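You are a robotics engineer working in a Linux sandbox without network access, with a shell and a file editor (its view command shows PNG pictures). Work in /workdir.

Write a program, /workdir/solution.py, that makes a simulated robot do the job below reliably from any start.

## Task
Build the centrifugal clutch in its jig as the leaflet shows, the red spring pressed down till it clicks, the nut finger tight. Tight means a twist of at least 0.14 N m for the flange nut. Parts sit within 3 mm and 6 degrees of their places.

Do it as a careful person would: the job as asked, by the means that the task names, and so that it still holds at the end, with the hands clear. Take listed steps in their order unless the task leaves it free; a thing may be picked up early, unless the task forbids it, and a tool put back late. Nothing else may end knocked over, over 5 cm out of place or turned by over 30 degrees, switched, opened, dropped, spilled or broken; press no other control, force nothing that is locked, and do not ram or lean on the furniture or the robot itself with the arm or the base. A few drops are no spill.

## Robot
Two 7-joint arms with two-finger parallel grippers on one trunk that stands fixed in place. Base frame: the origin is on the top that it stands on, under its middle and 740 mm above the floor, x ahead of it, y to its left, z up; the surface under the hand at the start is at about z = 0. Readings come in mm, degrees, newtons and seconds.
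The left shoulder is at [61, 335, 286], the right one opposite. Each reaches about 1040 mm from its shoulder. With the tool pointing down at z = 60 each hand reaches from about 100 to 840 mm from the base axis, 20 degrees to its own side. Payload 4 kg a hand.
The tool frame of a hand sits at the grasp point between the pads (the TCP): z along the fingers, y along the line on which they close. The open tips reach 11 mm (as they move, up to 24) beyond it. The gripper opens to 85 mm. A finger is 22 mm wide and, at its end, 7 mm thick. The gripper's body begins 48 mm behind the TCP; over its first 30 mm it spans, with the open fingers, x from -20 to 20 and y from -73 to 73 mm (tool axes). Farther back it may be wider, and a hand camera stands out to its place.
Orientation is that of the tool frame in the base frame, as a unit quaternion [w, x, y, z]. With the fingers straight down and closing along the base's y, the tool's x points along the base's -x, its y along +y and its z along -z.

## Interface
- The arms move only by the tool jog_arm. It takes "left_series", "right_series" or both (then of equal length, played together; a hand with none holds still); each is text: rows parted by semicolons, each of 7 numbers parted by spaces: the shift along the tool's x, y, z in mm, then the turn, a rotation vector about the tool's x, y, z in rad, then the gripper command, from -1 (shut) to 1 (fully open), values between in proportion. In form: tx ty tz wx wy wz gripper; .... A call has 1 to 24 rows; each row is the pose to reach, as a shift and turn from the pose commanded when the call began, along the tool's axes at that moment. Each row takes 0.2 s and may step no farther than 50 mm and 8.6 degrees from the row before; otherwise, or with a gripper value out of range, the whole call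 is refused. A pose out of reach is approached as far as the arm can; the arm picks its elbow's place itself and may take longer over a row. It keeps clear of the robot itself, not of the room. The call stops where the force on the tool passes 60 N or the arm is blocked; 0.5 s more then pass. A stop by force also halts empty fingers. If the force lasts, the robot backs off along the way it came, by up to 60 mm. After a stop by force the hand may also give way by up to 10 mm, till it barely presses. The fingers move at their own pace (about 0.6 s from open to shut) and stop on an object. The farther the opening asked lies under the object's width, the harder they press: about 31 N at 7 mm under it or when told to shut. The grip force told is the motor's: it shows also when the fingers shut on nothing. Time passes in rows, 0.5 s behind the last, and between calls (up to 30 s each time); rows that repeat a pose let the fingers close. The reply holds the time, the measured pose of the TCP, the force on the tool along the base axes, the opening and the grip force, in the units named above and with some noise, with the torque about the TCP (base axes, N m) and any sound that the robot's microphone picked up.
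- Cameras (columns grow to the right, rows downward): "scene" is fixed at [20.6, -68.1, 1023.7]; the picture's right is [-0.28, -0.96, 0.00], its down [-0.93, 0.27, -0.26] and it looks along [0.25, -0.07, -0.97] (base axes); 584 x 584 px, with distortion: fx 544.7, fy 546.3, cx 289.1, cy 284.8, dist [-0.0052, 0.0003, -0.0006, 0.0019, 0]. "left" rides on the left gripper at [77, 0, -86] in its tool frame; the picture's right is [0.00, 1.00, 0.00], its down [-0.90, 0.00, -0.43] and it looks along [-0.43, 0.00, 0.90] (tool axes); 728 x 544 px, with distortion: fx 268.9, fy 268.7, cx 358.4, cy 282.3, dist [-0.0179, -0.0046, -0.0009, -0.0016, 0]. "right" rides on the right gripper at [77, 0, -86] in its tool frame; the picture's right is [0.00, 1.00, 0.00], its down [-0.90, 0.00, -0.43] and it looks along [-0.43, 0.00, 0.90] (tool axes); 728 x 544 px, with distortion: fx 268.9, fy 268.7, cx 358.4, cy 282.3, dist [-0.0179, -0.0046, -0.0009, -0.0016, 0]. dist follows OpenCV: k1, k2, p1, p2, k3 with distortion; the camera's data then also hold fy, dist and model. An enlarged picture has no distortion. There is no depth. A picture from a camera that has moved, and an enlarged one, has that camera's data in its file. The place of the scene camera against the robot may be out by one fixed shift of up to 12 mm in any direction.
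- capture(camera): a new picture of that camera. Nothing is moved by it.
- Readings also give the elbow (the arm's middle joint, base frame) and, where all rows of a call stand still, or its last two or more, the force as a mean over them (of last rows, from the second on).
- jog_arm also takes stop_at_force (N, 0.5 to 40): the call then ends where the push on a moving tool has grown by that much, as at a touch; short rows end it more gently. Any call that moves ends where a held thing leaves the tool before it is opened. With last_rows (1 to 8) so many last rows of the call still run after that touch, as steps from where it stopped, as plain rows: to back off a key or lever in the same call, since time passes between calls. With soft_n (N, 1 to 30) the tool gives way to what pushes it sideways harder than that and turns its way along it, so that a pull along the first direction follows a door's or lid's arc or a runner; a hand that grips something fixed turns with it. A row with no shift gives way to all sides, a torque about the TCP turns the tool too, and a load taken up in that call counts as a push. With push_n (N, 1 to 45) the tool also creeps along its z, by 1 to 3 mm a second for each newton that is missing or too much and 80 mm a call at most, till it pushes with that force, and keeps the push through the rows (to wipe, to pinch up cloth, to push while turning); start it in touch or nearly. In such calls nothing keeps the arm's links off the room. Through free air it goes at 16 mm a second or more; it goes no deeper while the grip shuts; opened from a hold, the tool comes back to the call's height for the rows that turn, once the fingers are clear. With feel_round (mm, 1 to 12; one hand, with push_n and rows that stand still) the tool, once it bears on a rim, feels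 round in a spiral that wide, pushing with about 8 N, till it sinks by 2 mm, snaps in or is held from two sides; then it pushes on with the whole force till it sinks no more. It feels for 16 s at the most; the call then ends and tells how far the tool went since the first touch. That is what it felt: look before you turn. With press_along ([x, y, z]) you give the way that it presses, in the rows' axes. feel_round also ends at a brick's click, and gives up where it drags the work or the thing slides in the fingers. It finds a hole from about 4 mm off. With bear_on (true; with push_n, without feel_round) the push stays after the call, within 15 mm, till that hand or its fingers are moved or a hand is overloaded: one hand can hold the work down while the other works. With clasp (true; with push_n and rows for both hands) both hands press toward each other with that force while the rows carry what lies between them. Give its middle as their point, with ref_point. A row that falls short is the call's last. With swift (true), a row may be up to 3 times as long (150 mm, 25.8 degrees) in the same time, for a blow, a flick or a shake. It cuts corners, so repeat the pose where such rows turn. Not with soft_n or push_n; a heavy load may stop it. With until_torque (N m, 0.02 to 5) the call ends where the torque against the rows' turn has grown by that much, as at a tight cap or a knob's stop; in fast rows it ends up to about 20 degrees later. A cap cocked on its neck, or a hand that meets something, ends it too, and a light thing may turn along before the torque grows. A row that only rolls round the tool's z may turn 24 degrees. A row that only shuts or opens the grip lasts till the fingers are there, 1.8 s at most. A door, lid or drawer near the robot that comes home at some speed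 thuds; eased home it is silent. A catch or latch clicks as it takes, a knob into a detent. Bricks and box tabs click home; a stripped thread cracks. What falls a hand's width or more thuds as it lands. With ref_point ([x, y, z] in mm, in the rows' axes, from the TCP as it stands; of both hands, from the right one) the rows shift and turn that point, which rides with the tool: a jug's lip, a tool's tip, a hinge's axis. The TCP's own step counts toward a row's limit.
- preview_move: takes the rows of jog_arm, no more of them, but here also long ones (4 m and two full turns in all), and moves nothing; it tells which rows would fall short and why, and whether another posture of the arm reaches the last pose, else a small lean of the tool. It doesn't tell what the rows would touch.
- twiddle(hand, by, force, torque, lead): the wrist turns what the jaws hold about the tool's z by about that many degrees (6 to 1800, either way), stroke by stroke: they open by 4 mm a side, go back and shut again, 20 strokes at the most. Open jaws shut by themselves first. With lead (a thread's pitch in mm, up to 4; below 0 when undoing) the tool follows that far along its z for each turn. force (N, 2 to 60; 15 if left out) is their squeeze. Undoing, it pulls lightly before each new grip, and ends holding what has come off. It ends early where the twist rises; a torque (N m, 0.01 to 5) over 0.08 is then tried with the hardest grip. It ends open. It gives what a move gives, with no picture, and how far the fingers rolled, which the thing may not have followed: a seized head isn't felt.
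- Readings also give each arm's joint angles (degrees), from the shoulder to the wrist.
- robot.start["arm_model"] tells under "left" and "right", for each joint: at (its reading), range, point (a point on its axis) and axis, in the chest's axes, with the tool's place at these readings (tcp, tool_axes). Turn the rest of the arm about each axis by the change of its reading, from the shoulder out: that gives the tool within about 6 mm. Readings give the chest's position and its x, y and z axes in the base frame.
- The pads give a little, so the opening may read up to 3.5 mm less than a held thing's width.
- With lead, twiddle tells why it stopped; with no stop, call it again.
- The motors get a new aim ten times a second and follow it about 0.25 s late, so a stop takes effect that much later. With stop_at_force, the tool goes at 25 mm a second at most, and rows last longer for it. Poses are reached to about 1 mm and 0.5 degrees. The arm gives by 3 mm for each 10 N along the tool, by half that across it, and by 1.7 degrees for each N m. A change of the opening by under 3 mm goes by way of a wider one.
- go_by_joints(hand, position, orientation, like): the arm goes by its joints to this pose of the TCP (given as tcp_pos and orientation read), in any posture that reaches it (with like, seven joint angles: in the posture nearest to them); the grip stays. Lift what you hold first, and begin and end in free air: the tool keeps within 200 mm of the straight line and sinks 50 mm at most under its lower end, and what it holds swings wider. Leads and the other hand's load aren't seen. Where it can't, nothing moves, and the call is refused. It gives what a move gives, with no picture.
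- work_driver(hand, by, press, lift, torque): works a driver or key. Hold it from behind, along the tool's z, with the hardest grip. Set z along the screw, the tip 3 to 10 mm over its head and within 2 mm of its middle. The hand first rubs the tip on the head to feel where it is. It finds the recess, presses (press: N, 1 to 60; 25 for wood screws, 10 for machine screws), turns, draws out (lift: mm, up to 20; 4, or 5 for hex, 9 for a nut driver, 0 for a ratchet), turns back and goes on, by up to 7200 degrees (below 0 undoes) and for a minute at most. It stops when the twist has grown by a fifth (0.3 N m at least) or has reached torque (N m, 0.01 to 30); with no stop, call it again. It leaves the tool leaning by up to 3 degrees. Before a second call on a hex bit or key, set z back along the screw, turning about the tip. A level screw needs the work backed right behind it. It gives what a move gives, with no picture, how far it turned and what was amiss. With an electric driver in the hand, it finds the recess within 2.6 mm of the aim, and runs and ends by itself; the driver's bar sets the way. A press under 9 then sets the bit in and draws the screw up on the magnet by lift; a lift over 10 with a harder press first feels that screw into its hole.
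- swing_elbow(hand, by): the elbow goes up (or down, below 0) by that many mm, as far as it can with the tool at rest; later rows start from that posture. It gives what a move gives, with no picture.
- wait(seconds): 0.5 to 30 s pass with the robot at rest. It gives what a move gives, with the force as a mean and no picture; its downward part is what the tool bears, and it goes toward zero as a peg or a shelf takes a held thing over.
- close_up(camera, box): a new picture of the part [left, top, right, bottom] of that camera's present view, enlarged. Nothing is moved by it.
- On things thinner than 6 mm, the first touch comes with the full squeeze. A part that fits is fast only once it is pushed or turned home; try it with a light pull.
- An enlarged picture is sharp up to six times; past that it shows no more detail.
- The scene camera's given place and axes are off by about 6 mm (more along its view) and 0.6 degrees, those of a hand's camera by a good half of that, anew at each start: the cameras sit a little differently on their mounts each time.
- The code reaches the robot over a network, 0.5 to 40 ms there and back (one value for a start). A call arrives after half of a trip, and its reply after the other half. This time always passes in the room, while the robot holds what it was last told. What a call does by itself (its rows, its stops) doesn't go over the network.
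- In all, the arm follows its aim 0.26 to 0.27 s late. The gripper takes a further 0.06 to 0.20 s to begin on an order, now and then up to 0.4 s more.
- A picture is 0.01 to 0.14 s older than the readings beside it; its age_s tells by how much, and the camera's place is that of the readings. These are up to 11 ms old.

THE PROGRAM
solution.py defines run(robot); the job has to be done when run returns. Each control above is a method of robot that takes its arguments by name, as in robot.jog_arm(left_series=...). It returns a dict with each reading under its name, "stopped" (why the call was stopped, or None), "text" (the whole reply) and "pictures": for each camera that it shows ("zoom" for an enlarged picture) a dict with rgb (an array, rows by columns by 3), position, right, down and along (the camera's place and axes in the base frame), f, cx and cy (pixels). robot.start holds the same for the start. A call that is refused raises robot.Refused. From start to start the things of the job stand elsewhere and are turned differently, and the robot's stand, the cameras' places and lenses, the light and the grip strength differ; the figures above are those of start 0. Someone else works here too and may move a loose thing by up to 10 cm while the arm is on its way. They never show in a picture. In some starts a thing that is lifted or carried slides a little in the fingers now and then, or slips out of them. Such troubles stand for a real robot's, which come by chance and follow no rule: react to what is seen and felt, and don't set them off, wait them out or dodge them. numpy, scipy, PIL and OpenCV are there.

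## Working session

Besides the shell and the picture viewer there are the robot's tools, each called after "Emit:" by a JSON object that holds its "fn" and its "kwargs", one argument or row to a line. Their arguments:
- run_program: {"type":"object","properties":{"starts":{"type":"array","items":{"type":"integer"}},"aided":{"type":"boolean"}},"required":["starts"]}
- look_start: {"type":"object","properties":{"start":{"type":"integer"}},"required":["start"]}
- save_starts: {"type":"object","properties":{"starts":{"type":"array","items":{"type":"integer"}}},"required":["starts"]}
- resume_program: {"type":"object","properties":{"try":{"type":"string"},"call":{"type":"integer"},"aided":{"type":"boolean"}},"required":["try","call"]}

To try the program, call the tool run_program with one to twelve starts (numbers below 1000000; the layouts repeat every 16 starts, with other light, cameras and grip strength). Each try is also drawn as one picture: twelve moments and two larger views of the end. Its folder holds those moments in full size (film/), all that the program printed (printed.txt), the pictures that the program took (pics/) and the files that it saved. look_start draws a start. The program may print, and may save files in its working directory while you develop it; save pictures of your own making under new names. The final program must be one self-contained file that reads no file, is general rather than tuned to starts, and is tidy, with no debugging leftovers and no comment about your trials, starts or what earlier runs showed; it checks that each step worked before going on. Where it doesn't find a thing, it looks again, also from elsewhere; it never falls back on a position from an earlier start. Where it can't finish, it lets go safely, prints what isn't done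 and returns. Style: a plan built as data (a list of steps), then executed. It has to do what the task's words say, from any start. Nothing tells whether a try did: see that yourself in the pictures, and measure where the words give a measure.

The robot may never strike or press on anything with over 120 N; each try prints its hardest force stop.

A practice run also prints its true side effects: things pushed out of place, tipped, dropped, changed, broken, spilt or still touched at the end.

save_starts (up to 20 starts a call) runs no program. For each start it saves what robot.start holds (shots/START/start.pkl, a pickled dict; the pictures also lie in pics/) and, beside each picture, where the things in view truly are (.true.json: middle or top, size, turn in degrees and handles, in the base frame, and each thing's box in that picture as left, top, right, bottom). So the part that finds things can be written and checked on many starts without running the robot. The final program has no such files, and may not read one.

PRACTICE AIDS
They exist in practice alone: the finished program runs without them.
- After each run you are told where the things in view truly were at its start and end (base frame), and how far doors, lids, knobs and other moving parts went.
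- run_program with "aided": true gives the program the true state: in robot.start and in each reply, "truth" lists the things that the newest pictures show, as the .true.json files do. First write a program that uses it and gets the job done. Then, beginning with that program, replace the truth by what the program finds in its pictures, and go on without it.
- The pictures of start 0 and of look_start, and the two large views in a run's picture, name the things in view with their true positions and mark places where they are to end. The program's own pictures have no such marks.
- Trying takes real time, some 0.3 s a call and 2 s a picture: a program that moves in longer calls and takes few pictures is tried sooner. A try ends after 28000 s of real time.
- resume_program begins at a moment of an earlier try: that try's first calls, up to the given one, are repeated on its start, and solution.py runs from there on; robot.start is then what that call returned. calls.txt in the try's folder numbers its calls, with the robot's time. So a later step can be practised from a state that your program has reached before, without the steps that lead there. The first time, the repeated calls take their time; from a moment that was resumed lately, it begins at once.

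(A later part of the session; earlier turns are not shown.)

```bash
cd /workdir; cat dev/p4_view.py dev/p5_find.py
```

```text
# ---------------------------------------------------------------- pictures

class View:
    """A picture with the pose of its camera; `screens` are (shape, pose) pairs that may hide things in it."""

    def __init__(self, picture):
        self.rgb = np.ascontiguousarray(picture["rgb"])
        axes = np.c_[picture["right"], picture["down"], picture["along"]]
        self.told = pose(picture["position"], Rotation.from_matrix(axes).as_matrix())
        self.pose, self.tool = self.told, None
        self.focal = np.array([picture["f"], picture.get("fy", picture["f"])])
        self.centre = np.array([picture["cx"], picture["cy"]])
        self.bend = picture.get("dist", (0, 0))[:2]
        self.size = np.array(self.rgb.shape[1::-1])
        self.screens = []
        self.tones = {}

    @property
    def eye(self):
        return self.pose[:3, 3]

    def project(self, points):
        local = apply(inverse(self.pose), points)
        flat = local[..., :2] / np.maximum(local[..., 2:], 1.0)
        square = np.minimum((flat ** 2).sum(-1, keepdims=True), 4.0)
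        return flat * (1 + self.bend[0] * square + self.bend[1] * square ** 2) * self.focal + self.centre

    def shows(self, pixels, margin=2):
        return ((pixels > margin) & (pixels < self.size - 1 - margin)).all(-1)

    def ray(self, pixels):
        flat = (np.asarray(pixels, float) - self.centre) / self.focal
        flat /= 1 + self.bend[0] * (flat ** 2).sum(-1, keepdims=True)
        return unit(np.concatenate([flat, np.ones_like(flat[..., :1])], -1)) @ self.pose[:3, :3].T

    def at_height(self, pixels, z):
        rays = self.ray(pixels)
        return self.eye + rays * (z - self.eye[2]) / np.minimum(rays[..., 2:], -0.02)

    def scale(self, point):
        """Pixels per mm at a point."""
        return self.focal[0] / max((point - self.eye) @ self.pose[:3, 2], 1.0)

    def tone(self, blur):
        """Log brightness and two log colour ratios; the latter are stressed, as shadows leave them alone."""
        blur = max(0.8, round(blur * 2) / 2)
        if blur not in self.tones:
            r, g, b = cv2.split(np.log(cv2.GaussianBlur(self.rgb.astype(np.float32), (0, 0), blur) + 25))
            self.tones[blur] = cv2.merge([(r + g + b) / 3, 2.0 * (r - g), 1.2 * ((r + g) / 2 - b)])
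        return self.tones[blur]

    def sample(self, image, pixels):
        pixels = pixels.astype(np.float32)
        return cv2.remap(image, pixels[..., 0], pixels[..., 1], cv2.INTER_LINEAR, borderMode=cv2.BORDER_REPLICATE)

    def outline(self, shape, where):
        """The shape's visible edges: points in its own frame, their pixels, and the normals in the picture."""
        points, tangents = shape.edges(apply(inverse(where), self.eye))
        world = apply(where, points)
        pixels = self.project(world)
        seen = self.shows(pixels)
        for screen, place in self.screens:
            back = inverse(place)
            seen &= ~screen.hides(apply(back, world), apply(back, self.eye))
        along = unit(self.project(apply(where, points + 0.1 * tangents)) - pixels)
        return points[seen], pixels[seen], np.c_[along[:, 1], -along[:, 0]][seen]

    def match(self, shape, where, spread):
        """For each edge point of the shape, the edges that the picture has within a few spreads (mm) of it."""
        points, pixels, normals = self.outline(shape, where)
        if len(points) < 5:
            return None
        scale = self.scale(apply(where, shape.middle))
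        spread = max(spread * scale, 0.7)
        step = max(0.5, spread / 4)
        offsets = np.arange(-14, 15) * step
        tone = self.tone(max(step, 0.12 * scale))
        line = pixels[:, None] + normals[:, None] * offsets[:, None]
        aside = np.c_[-normals[:, 1], normals[:, 0]][:, None] * max(1.0, 0.4 * scale, step)
        left, middle, right = (self.sample(tone, line + k * aside) for k in (-1, 0, 1))
        profile = (left + middle + right) / 3
        width = max(step, 0.12 * scale, 0.8)
        across = np.linalg.norm(profile[:, 2:] - profile[:, :-2], axis=2) / (2 * step)
        along = np.linalg.norm(right - left, axis=2)[:, 1:-1] / (2 * norm(aside[0]))
        a, b, c = across[:, :-2], across[:, 1:-1], across[:, 2:]
        contrast = 2.5 * width * np.maximum(b - 1.5 * along[:, 1:-1], 0)
        strength = contrast ** 2 / (contrast ** 2 + 0.12 ** 2) * ((b > a) & (b >= c))
        found = offsets[2:-2] + step * np.clip((a - c) / (2 * (a + c - 2 * b) - 1e-9), -0.5, 0.5)
        return Match(self, points, pixels, normals, found, strength, spread, scale)


@dataclass
class Match:
    view: View
    points: np.ndarray
    pixels: np.ndarray
    normals: np.ndarray
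    found: np.ndarray
    strength: np.ndarray
    spread: float
    scale: float

    def moved(self, where):
        """How far each point lies along its normal from where it was looked for."""
        return ((self.view.project(apply(where, self.points)) - self.pixels) * self.normals).sum(1)

    def pull(self, moved):
        """Each point's way to the edges near it, and how much it counts."""
        gap = self.found - moved[:, None]
        weight = self.strength * np.exp(-0.5 * (gap / self.spread) ** 2)
        total = weight.sum(1)
        return (weight * gap).sum(1) / (total + 1e-9), total / (total + 0.3)

    def support(self):
        """For each point, from 0 to 1, how well an edge of the picture bears it out."""
        return (np.sqrt(self.strength) * np.exp(-0.5 * (self.found / self.spread) ** 2)).max(1)


def settle(values, limits, spreads, matches_at, moved_at):
    """Moves parameters till model edges lie on picture edges; `limits` are their expected sizes."""
    values, limits = np.array(values, float), np.array(limits, float)
    for spread in spreads:
        matches = matches_at(values, spread)
        if not matches:
            break
        moved = moved_at(values, matches)
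        nudges = np.eye(len(values)) * np.minimum(limits, 1.0) * 0.01
        slopes = [(np.concatenate(moved_at(values + nudge, matches)) - np.concatenate(moved)) / nudge.max()
                  for nudge in nudges]
        slope = np.array(slopes).T
        cuts = np.cumsum([len(m) for m in moved])[:-1]
        noise = np.concatenate([np.full(len(m.points), 3 * m.spread) for m in matches])
        change = np.zeros(len(values))
        for _ in range(6):
            now = np.split(np.concatenate(moved) + slope @ change, cuts)
            gap, weight = (np.concatenate(k) for k in zip(*(m.pull(n) for m, n in zip(matches, now))))
            weighted = slope.T * weight / noise ** 2
            change += np.linalg.solve(weighted @ slope + np.diag(limits ** -2.0),
                                      weighted @ gap - (values + change) / limits ** 2)
        values += change
    return values


COARSE, FINE = (2.0, 1.4, 1.0, 0.7), (0.7, 0.5, 0.35, 0.25, 0.18, 0.18)


def fit(shape, where, views, spreads=FINE, shifts=(10, 10, 10), turns=(20, 20, 20), axes=None):
    """Refines a pose in the views. Shifts and turns say how far it may be off, along `axes` or the base's."""
    frame = pose(apply(where, shape.middle), axes)
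    local = inverse(frame) @ where

    def placed(values):
        return frame @ twist(values) @ local

    def matches_at(values, spread):
        return [m for m in (view.match(shape, placed(values), spread) for view in views) if m]

    def moved_at(values, matches):
        return [m.moved(placed(values)) for m in matches]

    limits = np.maximum(np.r_[shifts, np.radians(turns)], 1e-5)
    return placed(settle(np.zeros(6), limits, spreads, matches_at, moved_at))


def agreement(shape, where, views, spread=0.3):
    """From 0 to 1, how much of the shape's outline the pictures show at this pose."""
    matches = [view.match(shape, where, spread) for view in views]
    return float(np.mean([m.support().mean() if m else 0.0 for m in matches]))


# ---------------------------------------------------------------- finding things

def colour_logs(rgb):
    """Log brightness, log red over green, and log blue over green."""
    r, g, b = np.moveaxis(np.log(np.asarray(rgb, np.float32) + 8), -1, 0)
    return np.stack([(r + g + b) / 3, r - g, b - g], -1)


def is_green(logs):
    return (logs[..., 1] + logs[..., 2] < -0.11) & (logs[..., 1] - logs[..., 2] < 0.24) & (logs[..., 0] > 3.9)


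def plan_view(view, frame, low, high, cell, z):
    """The picture's colour logs on a grid in a level frame, and where the picture has them."""
    grid = np.stack(np.meshgrid(*(np.arange(a, b, cell) for a, b in zip(low, high)), indexing="ij"), -1)
    world = apply(frame, np.dstack([grid, np.full(grid.shape[:2], z)]))
    pixels = view.project(world)
    seen = view.shows(pixels) & ((world - view.eye) @ view.pose[:3, 2] > 50)
    if view.tool is not None:
        local = apply(inverse(view.pose), world)
        seen &= local[..., 1] < 0.15 * local[..., 2]
    smooth = cv2.GaussianBlur(view.rgb, (0, 0), max(0.6, 0.5 * cell * view.scale(world.mean((0, 1)))))
    return grid, colour_logs(view.sample(smooth, pixels)), seen


def patches(mask, least=1):
    """The connected patches of a mask, the largest first."""
    count, labels, stats, _ = cv2.connectedComponentsWithStats(mask.astype(np.uint8))
    return [labels == k for k in sorted(range(1, count), key=lambda k: -stats[k, 4]) if stats[k, 4] >= least]


def disc(size):
    return cv2.getStructuringElement(cv2.MORPH_ELLIPSE, (size, size))


def opened(mask, size):
    return cv2.morphologyEx(mask.astype(np.uint8), cv2.MORPH_OPEN, disc(size)) > 0


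def closed(mask, size):
    return cv2.morphologyEx(mask.astype(np.uint8), cv2.MORPH_CLOSE, disc(size)) > 0


def find_board(views):
    """The green board's pose, its y toward the white leaflet; None if too little of it shows."""
    plans = [plan_view(view, np.eye(4), (0, -700), (1000, 700), 4, BOARD_TOP) for view in views]
    grid = plans[0][0]
    green = np.any([opened(is_green(logs) & seen, 7) for _, logs, seen in plans], 0)
    if green.sum() * 16 < 0.35 * BOARD_SIZE.prod():
        return None
    best = (-np.inf, None)
    evidence = np.where(green, 1.0, np.where(np.any([seen for *_, seen in plans], 0), -0.3, 0.0)).astype(np.float32)
    for yaw in np.arange(0, 180, 2.0):
        stencil = np.zeros((181, 181), np.float32)
        corners = apply(turn(Z, yaw), np.c_[rectangle(-1, 1, -1, 1) * BOARD_SIZE / 2, np.zeros(4)])[:, :2] / 4 + 90
        cv2.fillPoly(stencil, [np.round(corners[:, ::-1]).astype(np.int32)], 1.0)
        score = cv2.filter2D(evidence, -1, stencil, borderType=cv2.BORDER_CONSTANT)
        if score.max() > best[0]:
            best = (score.max(), shift(*grid[np.unravel_index(score.argmax(), score.shape)]) @ turn(Z, yaw))
    sides = (best[1], best[1] @ turn(Z, 180))
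    return max(sides, key=lambda board: sum(paper_beside(view, board)[1].sum() for view in views))


def board_colour(view, board):
    """The board's colour logs in this picture; they give the picture's brightness and colour cast."""
    _, logs, seen = plan_view(view, board, -BOARD_SIZE / 2, BOARD_SIZE / 2, 4, BOARD_TOP)
    green = is_green(logs) & seen
    return np.median(logs[green], 0) if green.sum() > 30 else None


def paper_beside(view, board):
    """A grid along the board's far side, and where it shows paper."""
    grid, logs, seen = plan_view(view, board, (-450, BOARD_SIZE[1] / 2 + 6), (450, BOARD_SIZE[1] / 2 + 100), 1, 0)
    tone = board_colour(view, board)
    if tone is None:
        return grid, np.zeros_like(seen)
    bright, red, blue = np.moveaxis(logs - tone, -1, 0)
    return grid, seen & (bright > 0.25) & (blue > -0.08) & (red < 0.24)


def find_leaflet(views, board):
    """The pose of the middle of the leaflet's foot, or None if the pictures don't show the whole foot."""
    grids, papers = zip(*(paper_beside(view, board) for view in views))
    grid, paper = grids[0], np.any(papers, 0)
    strips = cv2.morphologyEx(paper.astype(np.uint8), cv2.MORPH_OPEN, np.ones((41, 1), np.uint8)) > 0
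    columns = strips.any(1)
    if columns.sum() < 0.7 * LEAFLET_WIDTH:
        return None
    along, foot = grid[columns, 0, 0], grid[0, strips[columns].argmax(1), 1]
    line = (0, np.median(foot))
    for band in (9, 4, 2):
        near = np.abs(foot - np.polyval(line, along)) < band
        line = np.polyfit(along[near], foot[near], 1)
    if abs(np.ptp(along[near]) - LEAFLET_WIDTH) > 25:
        return None
    middle = (along[near].min() + along[near].max()) / 2
    return board @ shift(middle, np.polyval(line, middle) - 2) @ turn(Z, heading((1, line[0])))


def find_back_plate(view, board):
    """The rough place of the brass back plate on the board, or None."""
    grid, logs, seen = plan_view(view, board, -BOARD_SIZE / 2, BOARD_SIZE / 2, 2, BOARD_TOP + PLATE_TOP)
    _, red, blue = np.moveaxis(logs - board_colour(view, board), -1, 0)
    found = patches(closed(seen & (blue < -0.22) & (red + blue < -0.03), 9), 300)
    if not found:
        return None
    middle, _ = cv2.minEnclosingCircle(grid[found[0]].astype(np.float32))
    return pose(apply(board, (*middle, BOARD_TOP)))


class EdgeMap:
    """For every direction, each pixel's nearness to an edge of that direction, at a coarse scale."""
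    DIRECTIONS = 8

    def __init__(self, view, point, half, resolution):
        self.view, self.resolution = view, resolution
        scale = view.scale(point)
        self.factor = resolution / scale
        self.origin = view.project(point) - half * scale
        size = int(2 * half * resolution)
        pixels = self.origin + np.stack(np.meshgrid(np.arange(size), np.arange(size)), -1) / self.factor
        tone = view.sample(view.tone(0.5 / self.factor), pixels)
        dx, dy = (cv2.Sobel(tone, cv2.CV_32F, *order) / 4 for order in ((1, 0), (0, 1)))
        xx, xy, yy = (dx * dx).sum(2), (dx * dy).sum(2), (dy * dy).sum(2)
        power = np.hypot(xx - yy, 2 * xy)
        angle = np.arctan2(2 * xy, xx - yy) / 2
        step = np.dstack([np.cos(angle), np.sin(angle)])
        cells = np.stack(np.meshgrid(np.arange(size), np.arange(size)), -1)
        crest = (power >= view.sample(power, cells + step)) & (power >= view.sample(power, cells - step))
        strength = power / (power + 0.13 ** 2) * crest * view.shows(pixels)
        self.maps = np.zeros((self.DIRECTIONS, size, size), np.float32)
        for k in range(self.DIRECTIONS):
            layer = (strength * np.cos(angle - k * np.pi / self.DIRECTIONS) ** 12).astype(np.float32)
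            self.maps[k] = np.maximum.reduce([layer, 0.8 * cv2.dilate(layer, disc(3)), 0.45 * cv2.dilate(layer, disc(5))])

    def best_shift(self, shape, where, reach):
        """Slides the shape's outline over the picture by up to `reach` mm; gives the best score and the ray to
        the shape's middle there."""
        _, pixels, normals = self.view.outline(shape, where)
        if len(pixels) < 10:
            return 0.0, None
        keep = slice(None, None, max(1, len(pixels) // 140))
        span, size = int(reach * self.resolution), self.maps.shape[1]
        cells = np.round((pixels[keep] - self.origin) * self.factor).astype(int) - span
        layers = np.round(np.arctan2(normals[keep, 1], normals[keep, 0]) / np.pi * self.DIRECTIONS).astype(int)
        total = np.zeros((2 * span + 1, 2 * span + 1), np.float32)
        for (x, y), layer in zip(cells, layers % self.DIRECTIONS):
            if 0 <= min(x, y) and max(x, y) + 2 * span < size:
                total += self.maps[layer, y:y + 2 * span + 1, x:x + 2 * span + 1]
        row, column = np.unravel_index(total.argmax(), total.shape)
        pixel = self.view.project(apply(where, shape.middle)) + (np.array([column, row]) - span) / self.factor
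        return float(total.max()) / len(cells), self.view.ray(pixel)


def slide_to_edges(shape, guesses, views, reach, resolution=1.3):
    """Each guessed pose moved to where its outline suits the pictures best, with a score; the best first.
    With one picture it keeps its height."""
    point = apply(guesses[0], shape.middle)
    maps = [EdgeMap(view, point, 1.3 * shape.radius + reach + 12, resolution) for view in views]
    scored = []
    for where in guesses:
        scores, rays = zip(*(edges.best_shift(shape, where, reach) for edges in maps))
        if min(scores) > 0:
            middle = apply(where, shape.middle)
            across = [np.eye(3) - np.outer(ray, ray) for ray in rays]
            rows = np.vstack([*across, 0.02 * Z])
            wanted = np.r_[np.ravel([a @ (view.eye - middle) for a, view in zip(across, views)]), 0]
            move = np.linalg.lstsq(rows, wanted, rcond=None)[0]
            scored.append((np.mean(scores) - 0.03 * norm(rows @ move - wanted), pose(move) @ where))
    return sorted(scored, key=lambda pair: -pair[0])


def calibrate(views, places):
    """The camera's error on its mount, and the back plate's pose, from views in which it was found at `places`."""
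    marks = BACK_PLATE.points[::9]
    targets = [view.project(apply(place, marks)) for view, place in zip(views, places)]
    start = pose((*np.mean([place[:2, 3] for place in places], 0), BOARD_TOP), places[0][:3, :3])
    limits = np.array([10, 10, 0.3, 1e-4, 1e-4, 0.1, 5, 5, 5, 0.012, 0.012, 0.012])

    def placed(values):
        for view in views:
            view.pose = view.told @ twist(values[6:])
        return start @ twist(values[:6])

    def misses(values):
        where = apply(placed(values), marks)
        return np.r_[np.ravel([(v.project(where) - t) / 10 for v, t in zip(views, targets)]), values / limits]

    def matches_at(values, spread):
        where = placed(values)
        return [m for m in (view.match(BACK_PLATE, where, spread) for view in views) if m]

    def moved_at(values, matches):
        where = placed(values)
        return [m.moved(where) for m in matches]

    values = settle(least_squares(misses, np.zeros(12), x_scale=limits).x, limits, FINE, matches_at, moved_at)
    return twist(values[6:]), placed(values)
```

```bash
cd /workdir; cat dev/p6_arm.py dev/p7_room.py
```

```text
# ---------------------------------------------------------------- arms

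DOWN = pose(rotation=np.diag([-1.0, 1.0, -1.0]))
OPEN = 85.0


def tool_pose(position, yaw, lean=(0, 0, 0)):
    """The tool pointing down, turned by yaw about the vertical and then leant by a rotation vector."""
    return pose(position) @ twist(np.r_[0, 0, 0, np.radians(lean)]) @ turn(Z, yaw) @ DOWN


def yaw_and_lean(tool):
    lean = swing(-Z, tool[:3, 2])
    return heading(-(inverse(lean) @ tool)[:3, 0]), np.degrees(untwist(lean)[3:])


def tip_depth(opening):
    """How far the finger tips reach beyond the TCP; they move on an arc."""
    return 24.3 - 57.15 + np.sqrt(57.15 ** 2 - (opening / 2 - 5.5) ** 2)


@functools.lru_cache(maxsize=8)
def hand_shape(opening):
    """What of the fingers may stand between the hand's camera and a part."""
    shape, tip = Shape(), tip_depth(opening)
    for side in (-1, 1):
        for half_width, thickness, back, front in ((11.5, 8.5, 24, -0.5), (14, 20, 40, 24), (20, 31, 60, 40)):
            across = sorted(side * (opening / 2 + np.array([-1, thickness])))
            shape.prism(rectangle(-half_width, half_width, *across), tip - back, tip - front, drawn=False)
    return shape.prism(rectangle(-38, 38, -45, 45), -70, -55, drawn=False).build()


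@functools.lru_cache(maxsize=64)
def hand_points(opening):
    """Points on the hand and wrist in the tool's frame, each with the room that it needs around it."""
    tip, inner, rows = tip_depth(opening), opening / 2, []
    for back, half_width, thickness, room in ((0, 11, 7, 0.3), (6, 11, 7, 0.3), (14, 11, 8, 0.5), (25, 13, 13, 1.5),
                                              (38, 19, 22, 3), (52, 20, 31, 4)):
        rows += [(x, side * (inner + y), tip - back, room) for side in (-1, 1)
                 for x in np.linspace(-half_width, half_width, 5) for y in (0, thickness / 2, thickness)]
    rows += [(x, y, -56, 10) for x in (-14, 0, 14) for y in np.linspace(-54, 54, 8)]
    rows += [(0, y, -80, 25) for y in (-45, 45)] + [(x, 0, -80, 25) for x in (-20, 0, 20)]
    rows += [(x, y, z, 9) for x, z in ((58, -90), (80, -80), (99, -72), (108, -98)) for y in (-22, 0, 22)]
    rows += [(50, y, -160, 35) for y in (-25, 25)] + [(0, 0, -z, 54) for z in range(115, 320, 40)]
    return np.array(rows, float)


def zyz(rotation):
    return np.degrees([np.arctan2(rotation[1, 2], rotation[0, 2]), np.arccos(np.clip(rotation[2, 2], -1, 1)),
                       np.arctan2(rotation[2, 1], -rotation[2, 0])])


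class Trouble(Exception):
    """Something didn't go as it should, but may be tried again."""


class Lost(Exception):
    """The job can't be finished."""


class Link:
    """The robot with its newest readings. `latched`: the last catch to be heard snapped in, and didn't pop out."""

    def __init__(self, robot):
        self.robot, self.Refused = robot, robot.Refused
        self.readings = dict(robot.start)
        self.latched = False

    def call(self, name, **arguments):
        reply = getattr(self.robot, name)(**arguments)
        self.readings.update(reply)
        for sound in re.findall("snap|click|pop", " ".join(re.findall("heard.*", reply["text"]))):
            self.latched = sound != "pop"
        return reply


class Arm:
    def __init__(self, link, name):
        self.link, self.name = link, name
        model = link.readings["arm_model"][name]
        joints = np.array(model["point"]) + link.readings["chest position"]
        self.sense = -np.sign(model["axis"][0][2])
        self.ranges = np.array(model["range"])
        self.shoulder = np.r_[joints[0, :2], joints[1, 2]]
        self.upper, self.fore = norm(joints[3] - joints[1]), norm(joints[5] - joints[3])
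        self.hand = norm(np.array(model["tcp"]) - model["point"][5])
        self.lens = link.readings["pictures"][name]
        self.told_mount = inverse(self.pose) @ View(self.lens).pose
        self.lever = self.told_mount[:3, :3].T @ self.told_mount[:3, 3]
        self.correction = np.eye(4)
        self.home = self.pose
        self.grip = OPEN

    def reading(self, key):
        return self.link.readings[f"{self.name}_{key}"]

    @property
    def pose(self):
        w, x, y, z = self.reading("orientation")
        return pose(self.reading("tcp_pos"), Rotation.from_quat([x, y, z, w]).as_matrix())

    @property
    def opening(self):
        return self.reading("grip_width")

    @property
    def mount(self):
        return self.told_mount @ self.correction

    def wrist(self, tool):
        return tool[:3, 3] - self.hand * tool[:3, 2]

    def posture(self, tool):
        """Joint angles and the elbow's place for this tool pose with the elbow on top; None out of reach."""
        span = self.wrist(tool) - self.shoulder
        length = norm(span)
        if not abs(self.upper - self.fore) < length < self.upper + self.fore:
            return None
        along = span / length
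        hinge = unit(np.cross(Z, along))
        ahead = (self.upper ** 2 - self.fore ** 2 + length ** 2) / (2 * length)
        upper = ahead * along + np.sqrt(self.upper ** 2 - ahead ** 2) * np.cross(along, hinge)
        fore = unit(span - upper)
        bend = angle_between(upper, fore)
        forearm = np.c_[np.cross(hinge, fore), hinge, fore]
        roll, nod, spin = zyz(forearm.T @ tool[:3, :3] @ np.diag([-1.0, -1.0, 1.0]))
        if abs(roll) > 110:
            roll, nod, spin = wrap(roll + 180), -nod, wrap(spin + 180)
        pitch = angle_between(Z, fore) * np.sign(fore @ np.cross(hinge, Z)) - bend
        angles = np.array([-self.sense * heading(span), wrap(pitch), 0, bend, self.sense * roll, nod, self.sense * spin])
        return angles, self.shoulder + upper

    def slack(self, tool):
        """How many degrees the joint nearest to its end has to spare, less what it should keep."""
        found = self.posture(tool)
        if found is None:
            return -90.0
        spare = np.minimum(found[0] - self.ranges[:, 0], self.ranges[:, 1] - found[0])
        keep = [10, 10, 0, 3 if found[0][3] > 90 else 16, 10, 5, 20]
        return float((spare - keep).min())

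    def balls_at_home(self):
        """Balls, as rows of middle and radius, that enclose the forearm and the hand at rest."""
        chain = [self.posture(self.home)[1], self.wrist(self.home), apply(self.home, (0, 0, -110))]
        links = np.vstack([np.linspace(a, b, 7) for a, b in zip(chain, chain[1:])])
        hand = apply(self.home, [(0, -35, -50), (0, 35, -50), (0, -35, -5), (0, 35, -5), (80, 0, -90)])
        return np.r_[np.c_[links, np.full(len(links), 62)], np.c_[hand, np.full(len(hand), 48)]]

    def sweep(self, start, goal):
        """Poses from start to goal on which the wrist goes round the shoulder and the roll stays in its range."""
        ends = []
        for tool in (start, goal):
            span = self.wrist(tool) - self.shoulder
            yaw, lean = yaw_and_lean(tool)
            roll = (yaw - heading(span)) % 360
            found = self.posture(tool)
            if found:
                roll += 360 * round((180 - self.sense * (found[0][6] + found[0][4]) - roll) / 360)
            ends.append(np.r_[norm(span[:2]), heading(span), tool[2, 3], roll, lean])
        count = int(max(norm(goal[:3, 3] - start[:3, 3]) / 30, abs(ends[1][3] - ends[0][3]) / 7,
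                        norm(ends[1][4:] - ends[0][4:]) / 5)) + 1
        path = []
        for radius, bearing, height, roll, *lean in np.linspace(*ends, count + 1)[1:]:
            tool = tool_pose((0, 0, height), bearing + roll, lean)
            tool[:2, 3] = self.shoulder[:2] + polar(radius, bearing) + self.hand * tool[:2, 2]
            path.append(tool)
        return path

    def aimed(self, point, roll, tilt, distance, above=0.0):
        """The tool pose at which the camera has a point `above` degrees over the middle of its picture.
        Roll counts from the bearing of the point; at a tilt of 25 the camera looks straight down."""
        tool = turn(Z, heading(point - self.shoulder) + roll) @ turn(Y, tilt) @ DOWN
        return pose(point - apply(tool @ self.mount @ turn(X, above), distance * Z)) @ tool

    def series(self, rows):
        command = 2 * self.grip / OPEN - 1
        return {f"{self.name}_series": ";".join(" ".join(f"{v:.5f}" for v in [*row, command]) for row in rows)}

    def jog(self, rows, **options):
        return self.link.call("jog_arm", **self.series(rows), **options)

    def follow(self, path, pace=45.0, rest=0, **options):
        """Moves through poses by at most `pace` mm a row; gives why the arm was stopped, if it was."""
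        path = list(path)
        while path:
            back, rows, last = inverse(self.pose), [], np.zeros(6)
            while path and len(rows) < 24 - rest:
                row = untwist(back @ path[0])
                if norm(row[3:]) > 2.6 and rows:
                    break
                count = int(max(norm(row[:3] - last[:3]) / pace, np.degrees(norm(row[3:] - last[3:])) / 8.3)) + 1
                last = last + (row - last) / count
                rows.append(last)
                if count == 1:
                    path.pop(0)
            reply = self.jog(rows + [last] * (0 if path else rest), **options)
            if reply["stopped"]:
                return reply["stopped"]
        return None

    def go_exactly(self, tool):
        """Moves straight to a pose, and takes out what is left of the way without chasing the arm's own scatter."""
        stopped = self.follow([tool], pace=12, rest=1)
        for _ in range(4):
            miss = untwist(inverse(self.pose) @ tool)
            if stopped or (norm(miss[:3]) < 0.65 and np.degrees(norm(miss[3:])) < 0.5):
                break
            stopped = self.jog([0.65 * miss] * 2)["stopped"]
        if stopped:
            raise Trouble(f"the {self.name} arm was stopped: {stopped}")

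    def feel_way(self, move, force, pace=2.2):
        """Shifts the tool slowly by a vector in the base frame; tells whether it touched something on the way."""
        move = self.pose[:3, :3].T @ move
        count = min(24, int(norm(move) / pace) + 1)
        reply = self.jog([np.r_[move * k / count, 0, 0, 0] for k in range(1, count + 1)], stop_at_force=force)
        return bool(reply["stopped"])

    def feel_round(self, width):
        """Presses straight down on what the tool touches, and feels in a spiral for a way in."""
        return self.jog([np.zeros(6)] * 2, push_n=8, press_along=(-self.pose[2, :3]).tolist(), feel_round=width)

    def set_grip(self, opening):
        self.grip = float(np.clip(opening, 0, OPEN))
        self.jog([np.zeros(6)] * 2)

    def can_follow(self, path):
        back, rows = inverse(self.pose), [np.zeros(6)]
        for tool in path:
            row = untwist(back @ tool)
            long_way = np.r_[row[:3], row[3:] - 2 * np.pi * unit(row[3:])]
            rows.append(min(row, long_way, key=lambda option: norm(option[3:] - rows[-1][3:])))
        return "every row is in reach" in self.link.call("preview_move", **self.series(rows[1:]))["text"]

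    def raise_elbow(self):
        """Brings the elbow back on top if it has drifted."""
        found = self.posture(self.pose)
        if found and norm(found[1] - self.reading("elbow")) > 90:
            self.link.call("swing_elbow", hand=self.name, by=found[1][2] - self.reading("elbow")[2])

    def photo(self, point, half):
        """An enlarged picture that reaches `half` mm to each side of a point."""
        local = apply(inverse(self.pose @ self.mount), point)
        flat = local[:2] / max(local[2], 1.0)
        flat *= 1 + self.lens["dist"][0] * min(flat @ flat, 3.0)
        size = np.array(self.lens["rgb"].shape[1::-1])
        reach = np.minimum(self.lens["f"] * half / max(local[2], 1.0) * size / size[1], size / 2)
        middle = np.clip(flat * self.lens["f"] + (self.lens["cx"], self.lens["cy"]), reach, size - reach)
        box = [int(v) for v in np.r_[middle - reach, middle + reach]]
        picture = self.link.call("close_up", camera=self.name, box=box)["pictures"]["zoom"]
        view = View(picture)
        view.told[:3, 3] = self.reading("tcp_pos") + view.told[:3, :3] @ self.lever
        view.pose = view.told @ self.correction
        view.tool = view.told @ inverse(self.told_mount)
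        view.screens = [(hand_shape(round(self.opening)), view.tool)]
        return view


# ---------------------------------------------------------------- the room, and ways through it

REAR = -45.0  # No camera shows what is behind the trunk, so the arms stay ahead of this.
# How the jig counts: with a margin all round; as it is, with what is built in it; by back plate and pins alone.
ROUGH, FULL, BARE = "rough", "full", "bare"


def box_distance(points, low, high):
    beyond = np.maximum(low - points, points - high)
    return np.linalg.norm(np.maximum(beyond, 0), axis=-1) + np.minimum(beyond.max(-1), 0)


def post_distance(points, posts):
    """Distance to the nearest of upright cylinders, given as rows of x, y, radius and top."""
    side = np.linalg.norm(points[:, None, :2] - posts[:, :2], axis=2) - posts[:, 2]
    above = points[:, None, 2] - posts[:, 3]
    return (np.hypot(np.maximum(side, 0), np.maximum(above, 0)) + np.minimum(np.maximum(side, above), 0)).min(1)


class Room:
    """What the arms must keep clear of. The board's frame lies on the table, its y toward the leaflet."""

    def __init__(self, arms):
        self.arms = arms
        self.board = None
        self.leaflet = None
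        self.jig = None
        self.things, self.built = [], []
        self.marks = np.zeros((0, 2))

    def floor(self, point):
        inside = (np.abs(apply(inverse(self.board), point)[..., :2]) < BOARD_SIZE / 2).all(-1)
        return np.where(inside, BOARD_TOP, 0.0)

    def over_jig(self, point):
        return norm(point[:2] - self.jig[:2, 3]) < 48

    def ground_distance(self, points):
        half = BOARD_SIZE / 2
        local = apply(inverse(self.board), points)
        return np.minimum(points[:, 2], box_distance(local, np.r_[-half, -50], np.r_[half, BOARD_TOP]))

    def leaflet_distance(self, points):
        """Distance to the leaflet, or to the wall that may stand right behind it."""
        if self.leaflet is None:
            frame, half_width = self.board @ shift(y=BOARD_SIZE[1] / 2 + 25), np.inf
        else:
            frame, half_width = self.leaflet, LEAFLET_WIDTH / 2 + 5
        along, behind, z = apply(inverse(frame), points).T
        face = unit([-LEAFLET_HEIGHT, LEAFLET_LEAN]) @ [behind, z]
        sheet = np.maximum.reduce([np.abs(along) - half_width, face, z - LEAFLET_HEIGHT])
        return np.minimum(sheet - np.minimum(z / 15, 4), WALL_BEHIND - behind)

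    def posts(self, jig=ROUGH):
        """The robot's trunk and the jig as upright cylinders."""
        posts = [(0, 0, 55, 1200), *((*arm.shoulder[:2], 50, arm.shoulder[2] + 50) for arm in self.arms)]
        if self.jig is not None:
            base = pose(self.jig[:3, 3], self.board[:3, :3])
            if jig == ROUGH:
                bulk = [(x, y, 15, 14) for x in (-33, 33) for y in (-12, 12, -25, 25)]
                bulk += [(0, 0, 42, TALL_PIN_TOP + 8), (0, 0, 22, SHOULDER), (0, 0, 12, SHAFT_TOP + 4)]
            else:
                base, bulk = self.jig, [(*polar(PIN_CIRCLE, angle), 3, TALL_PIN_TOP) for angle in THIRDS]
                bulk += [(0, 0, 36, PLATE_TOP)] + [(0, 0, 11, HUB_TOP), (0, 0, 6, SHAFT_TOP)] * (jig == FULL)
            posts += [(*apply(base, (x, y, 0))[:2], radius, base[2, 3] + top) for x, y, radius, top in bulk]
        return np.array(posts, float)

    def bulk_distance(self, points, but=(), jig=ROUGH):
        """Distance to whatever stands on the table."""
        distance = np.minimum(self.leaflet_distance(points), post_distance(points, self.posts(jig)))
        for thing in self.things + self.built * (jig == FULL):
            if thing.solid and thing not in but:
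                distance = np.minimum(distance, thing.distance(points))
        return distance

    def clearance(self, arm, tool, opening, load=None, but=(), jig=ROUGH):
        """The least room to spare round the arm, and round the points of its load, with the tool at this pose."""
        hand = hand_points(round(opening))
        points, needs = [apply(tool, hand[:, :3])], [hand[:, 3]]
        found = arm.posture(tool)
        if found:
            points.append(np.linspace(arm.wrist(tool), found[1], 5)[1:])
            needs.append(np.linspace(54, 60, 4))
        if load is not None:
            points.append(apply(tool, load))
            needs.append(np.full(len(load), 6.0))
        points, needs = np.vstack(points), np.concatenate(needs)
        other = next(other for other in self.arms if other is not arm)
        balls = other.balls_at_home()
        distances = [self.ground_distance(points), self.bulk_distance(points, but, jig), points[:, 0] - REAR,
                     (np.linalg.norm(points[:, None] - balls[:, :3], axis=2) - balls[:, 3]).min(1)]
        return float((np.min(distances, 0) - needs).min())

    def in_sight(self, eye, point, but=(), jig=ROUGH):
        line = point + np.arange(15, norm(eye - point), 8)[:, None] * unit(eye - point)
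        return self.bulk_distance(line, but, jig).min() > (4 if jig == ROUGH else -5)

    def raised(self, arm, tool, height):
        """The tool lifted to a height, and brought in or out as far as the arm needs for that."""
        if tool[2, 3] >= height:
            return tool
        outward = np.r_[unit(arm.wrist(tool)[:2] - arm.shoulder[:2]), 0]
        options = [pose(step * outward + (height - tool[2, 3]) * Z) @ tool for step in (0, -20, 20, -50, 50, -90, 90)]
        return max(options, key=lambda top: min(arm.slack(top) + 2, self.clearance(arm, top, arm.grip) - 8, 0))

    def routes(self, arm, goal, load=None, but=()):
        """Clear ways from where the tool is to the goal: the roomy ones first, and of them the lowest."""
        start, heights = arm.pose, (100, 150, 190, 250, 330)
        ups, downs = ({z: self.raised(arm, end, z) for z in heights} for end in (start, goal))
        ways = [[]] if norm(start[:2, 3] - goal[:2, 3]) < 60 else []
        ways += [[ups[a], downs[b]] for a, b in sorted(itertools.product(heights, heights), key=sum)]
        for low, high, aside in itertools.product((100, 190), (190, 300), (0, 25, -25)):
            bearing = heading(self.board[:3, 3] - arm.shoulder) + aside
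            hub = tool_pose((*arm.shoulder[:2] + polar(420, bearing), high), bearing + 180)
            ways.append([ups[low], hub, downs[190]])
        start_room, goal_room = (self.clearance(arm, tool, arm.grip, load, but) - 1 for tool in (start, goal))

        def clear(tool, room, slack):
            from_start, to_goal = (max(norm(tool[:2, 3] - end[:2, 3]) - 20, 0) / 10 for end in (start, goal))
            room = min(room, start_room + from_start, max(goal_room, -1) + to_goal)
            return arm.slack(tool) >= slack and self.clearance(arm, tool, arm.grip, load, but) >= room

        tried = set()
        for (room, slack), stops in itertools.product(((6, -3), (0, -8)), ways):
            stops = [start, *stops, goal]
            path = [tool for a, b in zip(stops, stops[1:]) if norm(a - b) > 1e-6 for tool in arm.sweep(a, b)]
            mark = np.array(path).tobytes()
            if mark not in tried and all(clear(tool, room, min(slack, arm.slack(start) - 1)) for tool in path):
                tried.add(mark)
                yield path or [goal]

    def travel(self, arm, goal, load=None, but=(), then=()):
        """Takes the tool to the goal if there is a clear way from which the poses `then` can be reached too."""
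        for other in self.arms:
            if other is not arm and norm(other.pose[:3, 3] - other.home[:3, 3]) > 15:
                if not self.travel(other, other.home):
                    raise Trouble(f"the {other.name} arm can't get out of the way")
        for path in itertools.islice(self.routes(arm, goal, load, but), 4):
            marks = [path[k] for k in np.unique(np.linspace(0, len(path) - 1, 18).astype(int))]
            if arm.can_follow([*marks, *then]):
                stopped = arm.follow(path, rest=2)
                if stopped:
                    raise Trouble(f"the {arm.name} arm was stopped on its way: {stopped}")
                arm.raise_elbow()
                return True
        return False
```

```bash
cd /workdir; cat dev/p8_job.py dev/p90_things.py
```

```text
# ---------------------------------------------------------------- getting to know the place

class Bench:
    """The robot at its bench: it knows where things are, and looks again when in doubt."""

    def __init__(self, robot):
        self.link = Link(robot)
        self.arms = [Arm(self.link, "left"), Arm(self.link, "right")]
        self.room = Room(self.arms)

    def first_look(self):
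        """Finds the board roughly, and parks the arms."""
        pictures = self.link.readings["pictures"]
        views = [View(pictures["scene"])]
        for arm in self.arms:
            views.append(View(pictures[arm.name]))
            views[-1].tool = arm.pose
        self.room.board = find_board(views)
        for yaw in (0, 90, 180) if self.room.board is None else ():
            for arm in self.arms:
                tool = tool_pose((*arm.shoulder[:2] + polar(380, -15 * arm.sense), 380), yaw * arm.sense)
                arm.follow(arm.sweep(arm.pose, tool), rest=1)
                views.append(arm.photo(apply(arm.pose, 400 * Z), 1000))
            views.append(View(self.link.call("capture", camera="scene")["pictures"]["scene"]))
            self.room.board = find_board(views)
            if self.room.board is not None:
                break
        if self.room.board is None:
            raise Trouble("the board is nowhere to be seen")
        for arm in self.arms:
            self.park(arm)

    def park(self, arm):
        """Chooses a resting place high up to the arm's own side, and goes there with the elbow on top."""
        for bearing in arm.sense * np.array([25, 10, 0, -10, -20]):
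            home = tool_pose((*arm.shoulder[:2] + polar(300, bearing), 345), bearing + 90 * arm.sense)
            if self.room.clearance(arm, home, OPEN) > 5:
                break
        arm.home = home
        x, y, z, w = Rotation.from_matrix(home[:3, :3]).as_quat()
        try:
            self.link.call("go_by_joints", hand=arm.name, position=home[:3, 3].tolist(), orientation=[w, x, y, z],
                           like=arm.posture(home)[0].tolist())
        except self.link.Refused:
            arm.follow(arm.sweep(arm.pose, home))
            arm.raise_elbow()

    def arms_for(self, point):
        """The arms, the one better placed for this point first."""
        return sorted(self.arms, key=lambda arm: abs(norm(point[:2] - arm.shoulder[:2]) - 330)
                      + 90 * (norm(arm.pose[:3, 3] - arm.home[:3, 3]) < 15))

    def look(self, arm, point, half, unlike=None, **sight):
        """A picture that reaches `half` mm round a point, from above or from another side than the view `unlike`;
        None if the arm finds no place for it."""
        above, nearest = (17, 370) if half > 100 else (4, 175 + half / 2)
        arm.grip, options = OPEN, []
        for roll, tilt, more in itertools.product(range(40, 321, 20), (0, -12, -25, -35, 22), (0, 55, 120, 220)):
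            tool = arm.aimed(point, roll, 25 - above + tilt, nearest + more, above)
            eye = apply(tool, arm.mount[:3, 3])
            if unlike is None or angle_between(eye - point, unlike.eye - point) > 23:
                turning = np.degrees(norm(untwist(inverse(arm.pose) @ tool)[3:]))
                options.append((more + 0.3 * turning + 2 * abs(tilt + (25 if unlike else 0)), eye, tool))
        usable = (tool for _, eye, tool in sorted(options, key=lambda option: option[0])
                  if arm.slack(tool) > 0 and (half > 100 or self.room.in_sight(eye, point, **sight))
                  and self.room.clearance(arm, tool, arm.grip) > 5)
        for tool in itertools.islice(usable, 12):
            if self.room.travel(arm, tool):
                return arm.photo(point, half)
        return None

    def two_views(self, point, half, **sight):
        """Pictures of a point from two sides, or none."""
        views = []
        for arm in self.arms_for(point):
            while view := self.look(arm, point, half, views[0] if views else None, **sight):
                views.append(view)
                if len(views) == 2:
                    return views
        return []

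    def overview(self, point, half=190):
        views = (self.look(arm, point, half) for arm in self.arms_for(point))
        return next(filter(None, views), None)

    def board_tiles(self):
        tiles = apply(self.room.board, [(x, y, 0) for x, y in ((-240, -90), (-240, 90), (0, 90), (0, -90), (240, -90), (240, 90))])
        return tiles if tiles[0][1] < tiles[-1][1] else tiles[::-1]

    def table_tiles(self):
        tiles = [(-330, 280), (-450, 60), (-430, -200), (-220, -280), (0, -280), (220, -280), (430, -200), (450, 60), (330, 280)]
        return np.maximum(apply(self.room.board, np.c_[tiles, np.zeros(len(tiles))]), (180, -np.inf, 0))

    def learn_place(self):
        """Measures the board, the jig and the leaflet, and calibrates both hand cameras. Gives views of it all."""
        room = self.room
        self.first_look()
        for across in (0, 80, -80):
            view = self.overview(apply(room.board, (0, across, 0)), 1000)
            if view:
                room.board = fit(BOARD, room.board, [view], (12, 8, 5, 3), shifts=(30, 30, 0), turns=(0, 0, 5))
                room.jig = find_back_plate(view, room.board)
            if room.jig is not None:
                break
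        else:
            raise Trouble("the back plate is not to be seen in the jig")
        for arm in self.arms_for(room.jig[:3, 3]):
            self.calibrate(arm)
        views = list(filter(None, map(self.overview, self.board_tiles())))
        room.board = fit(BOARD, room.board, views, (4, 3, 2, 1.4, 1), shifts=(30, 30, 0), turns=(0, 0, 5))
        room.leaflet = find_leaflet(views, room.board)
        return views

    def calibrate(self, arm):
        """Looks at the back plate from several sides to learn how the camera sits on the hand."""
        room, views, places = self.room, [], []
        looks = [(70, 15, 290), (140, 0, 190), (215, 22, 200), (290, 0, 190), (250, 0, 270), (180, 0, 270), (100, 0, 230)]
        if arm.sense < 0:
            looks = [(360 - roll, tilt, distance) for roll, tilt, distance in looks]
        for roll, tilt, distance in looks:
            middle = apply(room.jig, BACK_PLATE.middle)
            tool = arm.aimed(middle, roll, tilt, distance)
            if len(views) == 4 or arm.slack(tool) < 0 or not room.travel(arm, tool):
                continue
            view = arm.photo(middle, 60)
            guesses = [room.jig @ turn(Z, yaw) for yaw in ([0] if views else np.arange(-60, 60, 4))]
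            place = slide_to_edges(BACK_PLATE, guesses, [view], 18)[0][1]
            place = fit(BACK_PLATE, place, [view], COARSE + FINE, turns=(1, 1, 5))
            if agreement(BACK_PLATE, place, [view]) > 0.5:
                room.jig = levelled(pose((*place[:2, 3], BOARD_TOP), place[:3, :3]))
                views.append(view)
                places.append(levelled(place))
        if len(views) < 3:
            raise Trouble(f"the {arm.name} camera doesn't get a good view of the back plate")
        arm.correction, room.jig = calibrate(views, places)


# ---------------------------------------------------------------- loose things

class Thing:
    """Something loose: the part that it seems to be, how it lies, and how much it is like each kind of part."""

    def __init__(self, part, where, likeness=None, views=()):
        self.part, self.where, self.views = part, where, views
        self.likeness = likeness or {part: 1.0}
        self.solid = self.likeness[part] * part.shape.radius ** 0.5 > 1.45
        self.middle = apply(where, part.shape.middle)
        cells = np.argwhere(part.shape.grid[::6, ::6, ::3]) * (6, 6, 3) * part.shape.cell + part.shape.low
        points = apply(where, np.vstack([part.shape.points, cells]))
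        points = points[np.argsort(-points[:, 2])]
        tops = points[np.unique(np.round(points[:, :2] / 3.5), axis=0, return_index=True)[1]]
        self.posts = np.c_[tops[:, :2], np.full(len(tops), 2.0), tops[:, 2]]
        self.radius = np.linalg.norm(tops[:, :2] - self.middle[:2], axis=1).max() + 2

    def hope(self, part):
        """How likely it is to be such a part."""
        return self.likeness.get(part, 0) ** 2 / self.likeness[self.part]

    def distance(self, points):
        distance = post_distance(points, np.array([[*self.middle[:2], self.radius, self.posts[:, 3].max()]]))
        near = distance < 12
        distance[near] = post_distance(points[near], self.posts)
        return distance


def resting(part, rotation, point, floor):
    """The part turned that way, with its middle over the point and its lowest corner on the floor."""
    middle = apply(rotation, part.shape.middle)
    return shift(*(point[:2] - middle[:2]), floor - apply(rotation, part.shape.corners)[:, 2].min()) @ rotation


def rest_turns(part, rests, coarseness=2.6):
    """The ways in which a part may be turned when it lies on a level floor."""
    step = np.clip(np.degrees(coarseness / part.shape.radius), 4, 12)
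    for rest in rests:
        period = part.period if rest % 180 == 0 else 360
        for yaw in np.linspace(0, period, max(1, int(period / step)), endpoint=False):
            yield turn(Z, yaw) @ turn(part.hinge, rest)


def face_up(part, where):
    if part.two_faced and where[2, 2] < 0:
        return where @ shift(z=part.height) @ turn(X, 180)
    return where


def distinct(scored, count, angle=20):
    """The best few of the scored poses that are turned differently from each other."""
    chosen = []
    for _, where in scored:
        if len(chosen) < count and all(np.degrees(norm(untwist(inverse(c) @ where)[3:])) > angle for c in chosen):
            chosen.append(where)
    return chosen


def usual_colour(logs, region, stride=5, reach=8):
    """The median of the colour logs of a region round each cell."""
    sparse = np.where(region[..., None], logs, np.nan)[::stride, ::stride]
    padded = np.pad(sparse, ((reach, reach), (reach, reach), (0, 0)), constant_values=np.nan)
    windows = np.lib.stride_tricks.sliding_window_view(padded, (2 * reach + 1,) * 2, (0, 1))[::2, ::2]
    ranked = np.sort(windows.reshape(*windows.shape[:3], -1), -1)
    median = np.take_along_axis(ranked, np.isfinite(ranked).sum(-1, keepdims=True) // 2, -1)[..., 0]
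    return cv2.resize(median.astype(np.float32), logs.shape[1::-1], interpolation=cv2.INTER_NEAREST)


def colour_likeness(part, colour):
    return np.exp(-0.5 * (((colour - part.colour) / (0.6, 0.16, 0.22)) ** 2).sum(-1))


class Overview:
    """What a picture from high up shows lying on the board and on the table round it."""
    CELL = 1.5

    def __init__(self, view, room):
        self.view, self.room = view, room
        middle = apply(inverse(room.board), view.at_height(view.size / 2, 0))[:2]
        self.low = middle - 330
        grid, logs, seen = plan_view(view, room.board, self.low, middle + 330, self.CELL, BOARD_TOP)
        self.cells = apply(room.board, np.dstack([grid, np.full(seen.shape, BOARD_TOP)]))
        coarse = self.cells[::2, ::2].reshape(-1, 3)
        hidden = coarse[:, 0] < 30
        for height in (0, 14, 30, 50, 75, 100, 150, 200, 260):
            points = coarse + (view.eye - coarse) * (height - BOARD_TOP) / (view.eye[2] - BOARD_TOP)
            hidden |= post_distance(points, room.posts()) < (25 if height > 120 else 1)
            hidden |= room.leaflet_distance(points) < 3
        hidden = hidden.reshape(self.cells[::2, ::2].shape[:2]).repeat(2, 0).repeat(2, 1)
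        self.seen = seen & ~hidden[:seen.shape[0], :seen.shape[1]]
        on_board = (np.abs(grid) < BOARD_SIZE / 2).all(-1)
        usual = np.where(on_board[..., None], usual_colour(logs, on_board & self.seen), usual_colour(logs, ~on_board & self.seen))
        bright, red, blue = np.moveaxis(np.nan_to_num(logs - usual), -1, 0)
        self.odd = opened(closed(opened(self.seen & ((np.hypot(red, blue) > 0.075) | (bright > 0.3)), 2), 3), 3)
        relief = cv2.GaussianBlur(logs[..., 0], (0, 0), 1) - cv2.GaussianBlur(logs[..., 0], (0, 0), 4)
        self.marks = self.cells[on_board & self.seen & (self.odd | (np.abs(relief) > 0.05))][::5, :2]
        tone = board_colour(view, room.board)
        self.colours = None if tone is None else logs - tone

    def shows(self, thing):
        """Whether the picture has the thing's place and what is round it."""
        rim = thing.middle + np.c_[arc(0.7 * thing.radius), np.zeros(60)]
        rim = self.view.at_height(self.view.project(rim), BOARD_TOP)
        cells = np.round((apply(inverse(self.room.board), rim)[:, :2] - self.low) / self.CELL).astype(int)
        return self.seen[tuple(np.clip(cells, 0, len(self.seen) - 1).T)].mean() > 0.9

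    def silhouette(self, part, where):
        middle = self.view.at_height(self.view.project(apply(where, part.shape.middle)), BOARD_TOP)
        near = np.linalg.norm(self.cells - middle, axis=2) < 1.3 * part.shape.radius
        eye, cells = apply(inverse(where), self.view.eye), apply(inverse(where), self.cells[near])
        near[near] = part.shape.hides(cells + 40 * unit(cells - eye), eye)
        return near

    def hue_suits(self, part, where):
        covered = self.silhouette(part, where)
        return self.colours is None or colour_likeness(part, np.median(self.colours[covered], 0)) > 0.25

    def compare(self, part, patch):
        """How much a patch is like the part, with the pose that suits best and the cells that it covers."""
        middle, radius = cv2.minEnclosingCircle(self.cells[patch][:, :2].astype(np.float32))
        hued = 1.0 if self.colours is None else (colour_likeness(part, self.colours[patch]) > 0.15).mean()
        if radius < 0.45 * part.shape.radius or hued < 0.08:
            return 0.0, None, None
        floor = self.room.floor(np.r_[middle, 0])
        point = self.view.at_height(self.view.project(np.r_[middle, BOARD_TOP]), floor + part.height / 2)
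        guesses = [resting(part, rotation, point, floor) for rotation in rest_turns(part, part.rests, 4)]
        reach = np.clip(radius - 0.6 * part.shape.radius, 8, 45)
        best = (0.0, None, None)
        for where in distinct(slide_to_edges(part.shape, guesses, [self.view], reach, 1.0), 2):
            where = fit(part.shape, where, [self.view], (2.0, 1.4, 1.0, 0.7), shifts=(10, 10, 1), turns=(10, 10, 20))
            covered = self.silhouette(part, where)
            shared = covered & patch
            if shared.sum() > 20:
                score = agreement(part.shape, where, [self.view], 0.6) * shared.sum() / (covered & self.seen).sum()
                score *= (shared.sum() / patch.sum()) ** 0.4
                if self.colours is not None:
                    score *= 0.2 + 0.8 * colour_likeness(part, np.median(self.colours[shared], 0))
                best = max(best, (1.5 * score, where, covered), key=lambda found: found[0])
        return best

    def things(self, parts):
        things, todo = [], patches(self.odd, 45)
        while todo and len(things) < 25:
            patch = todo.pop(0)
            found = {}
            for part in sorted(parts, key=lambda part: -part.shape.radius):
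                if not any(found[kind][0] > 0.4 and kind.shape.radius > 2 * part.shape.radius for kind in found):
                    found[part] = self.compare(part, patch)
            part = max(found, key=lambda part: found[part][0])
            score, where, covered = found[part]
            if score > 0.04:
                things.append(Thing(part, where, {kind: found[kind][0] for kind in found if found[kind][0] > 0.04}))
                todo += patches(opened(patch & (cv2.dilate(covered.astype(np.uint8), disc(7)) == 0), 3), 60)
        return things


def recognise(part, point, floor, views, reach=14, taken=()):
    """How well the part suits the pictures near a point, and at which pose; not at the places that are `taken`."""
    shape, best = part.shape, (0.0, None)

    def refine(scored, count):
        scored = [pair for pair in scored if all(norm(apply(pair[1], shape.middle) - other) > 6 for other in taken)]
        fitted = [fit(shape, where, views, (1.4, 1.0, 0.7, 0.5, 0.35)) for where in distinct(scored, count)]
        return max([best, *((agreement(shape, where, views), where) for where in fitted)], key=lambda pair: pair[0])

    guesses = [resting(part, rotation, point, floor) for rotation in rest_turns(part, part.rests)]
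    level = slide_to_edges(shape, guesses, views, reach)
    best = refine(level, 3)
    if level and best[0] < 0.66:
        leans = [turn(np.r_[polar(1, way), 0], lean) for way in range(0, 360, 45) for lean in (14, 28)]
        guesses = [resting(part, lean @ turn(Z, yaw) @ pose(rotation=where[:3, :3]), point, floor)
                   for where in distinct(level, 3) for lean in leans for yaw in ((-6, 0, 6) if part.period else (0,))]
        best = refine(slide_to_edges(shape, guesses, views, reach), 4)
    if best[1] is None:
        return best
    if tilt_of(best[1]) > 45:
        lying, middle = pose(rotation=best[1][:3, :3]), apply(best[1], shape.middle)
        mirrors = [resting(part, turn(Z, yaw) @ lying @ turn(part.hinge, flip), middle + (*aside, 0), floor)
                   for yaw in (0, 180) for flip in (0, 180) for aside in np.outer((-6, 0, 6), lying[:2, 2])]
        for where in mirrors:
            best = refine([(0, fit(shape, where, views, COARSE, shifts=(5, 5, 0.5), turns=(2, 2, 5)))], 1)
    where = fit(shape, best[1], views)
    return agreement(shape, where, views), face_up(part, where)


def trued(part, where, views):
    """A part that lies nearly level is taken to lie quite level."""
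    if tilt_of(where) > 3.5:
        return where
    middle = shift(*apply(where, part.shape.middle))
    return fit(part.shape, middle @ swing(where[:3, 2], Z) @ inverse(middle) @ where, views, FINE[2:], turns=(0, 0, 10))


# ---------------------------------------------------------------- ways to hold a part

@dataclass
class Grip:
    """`tool` is the tool's pose in the part's frame when the fingers have closed."""
    pinch: Pinch
    tool: np.ndarray
    cost: float


def grip_of(pinch, lean=0.0, aside=0.0, shallower=0.0):
    tool = pose(pinch.point) @ turn(Z, pinch.heading - 90) @ DOWN @ turn(Y, lean)
    return tool @ shift(x=pinch.aside + aside, z=pinch.depth - shallower - tip_depth(pinch.width))


def fitting_grips(part):
    return [Grip(pinch, grip_of(pinch, lean, shallower=less), 12 * less + 7 * abs(lean))
            for pinch in part.pinches if pinch.for_fitting for lean in part.leans for less in (0, 0.6, 1.2, 1.8)]


def other_grips(part, where):
    """Grips from any side that come from above and touch the part with the pads alone."""
    grips = []
    for pinch, lean in itertools.product(part.pinches, range(-180, 180, 10)):
        slant = angle_between((where @ grip_of(pinch, lean))[:3, 2], -Z)
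        for aside, less in itertools.product((0, -4, 4, -7, 7), (0, 1.2, -2)) if slant < 62 else ():
            tool = grip_of(pinch, lean, aside - pinch.aside, less)
            if not part.shape.contains(apply(tool, hand_points(round(pinch.width + 3))[:, :3])).any():
                grips.append(Grip(pinch, tool, 0.3 * slant + 2 * abs(aside) + 4 * abs(less) + 20 * (not pinch.for_fitting)))
    return grips
```

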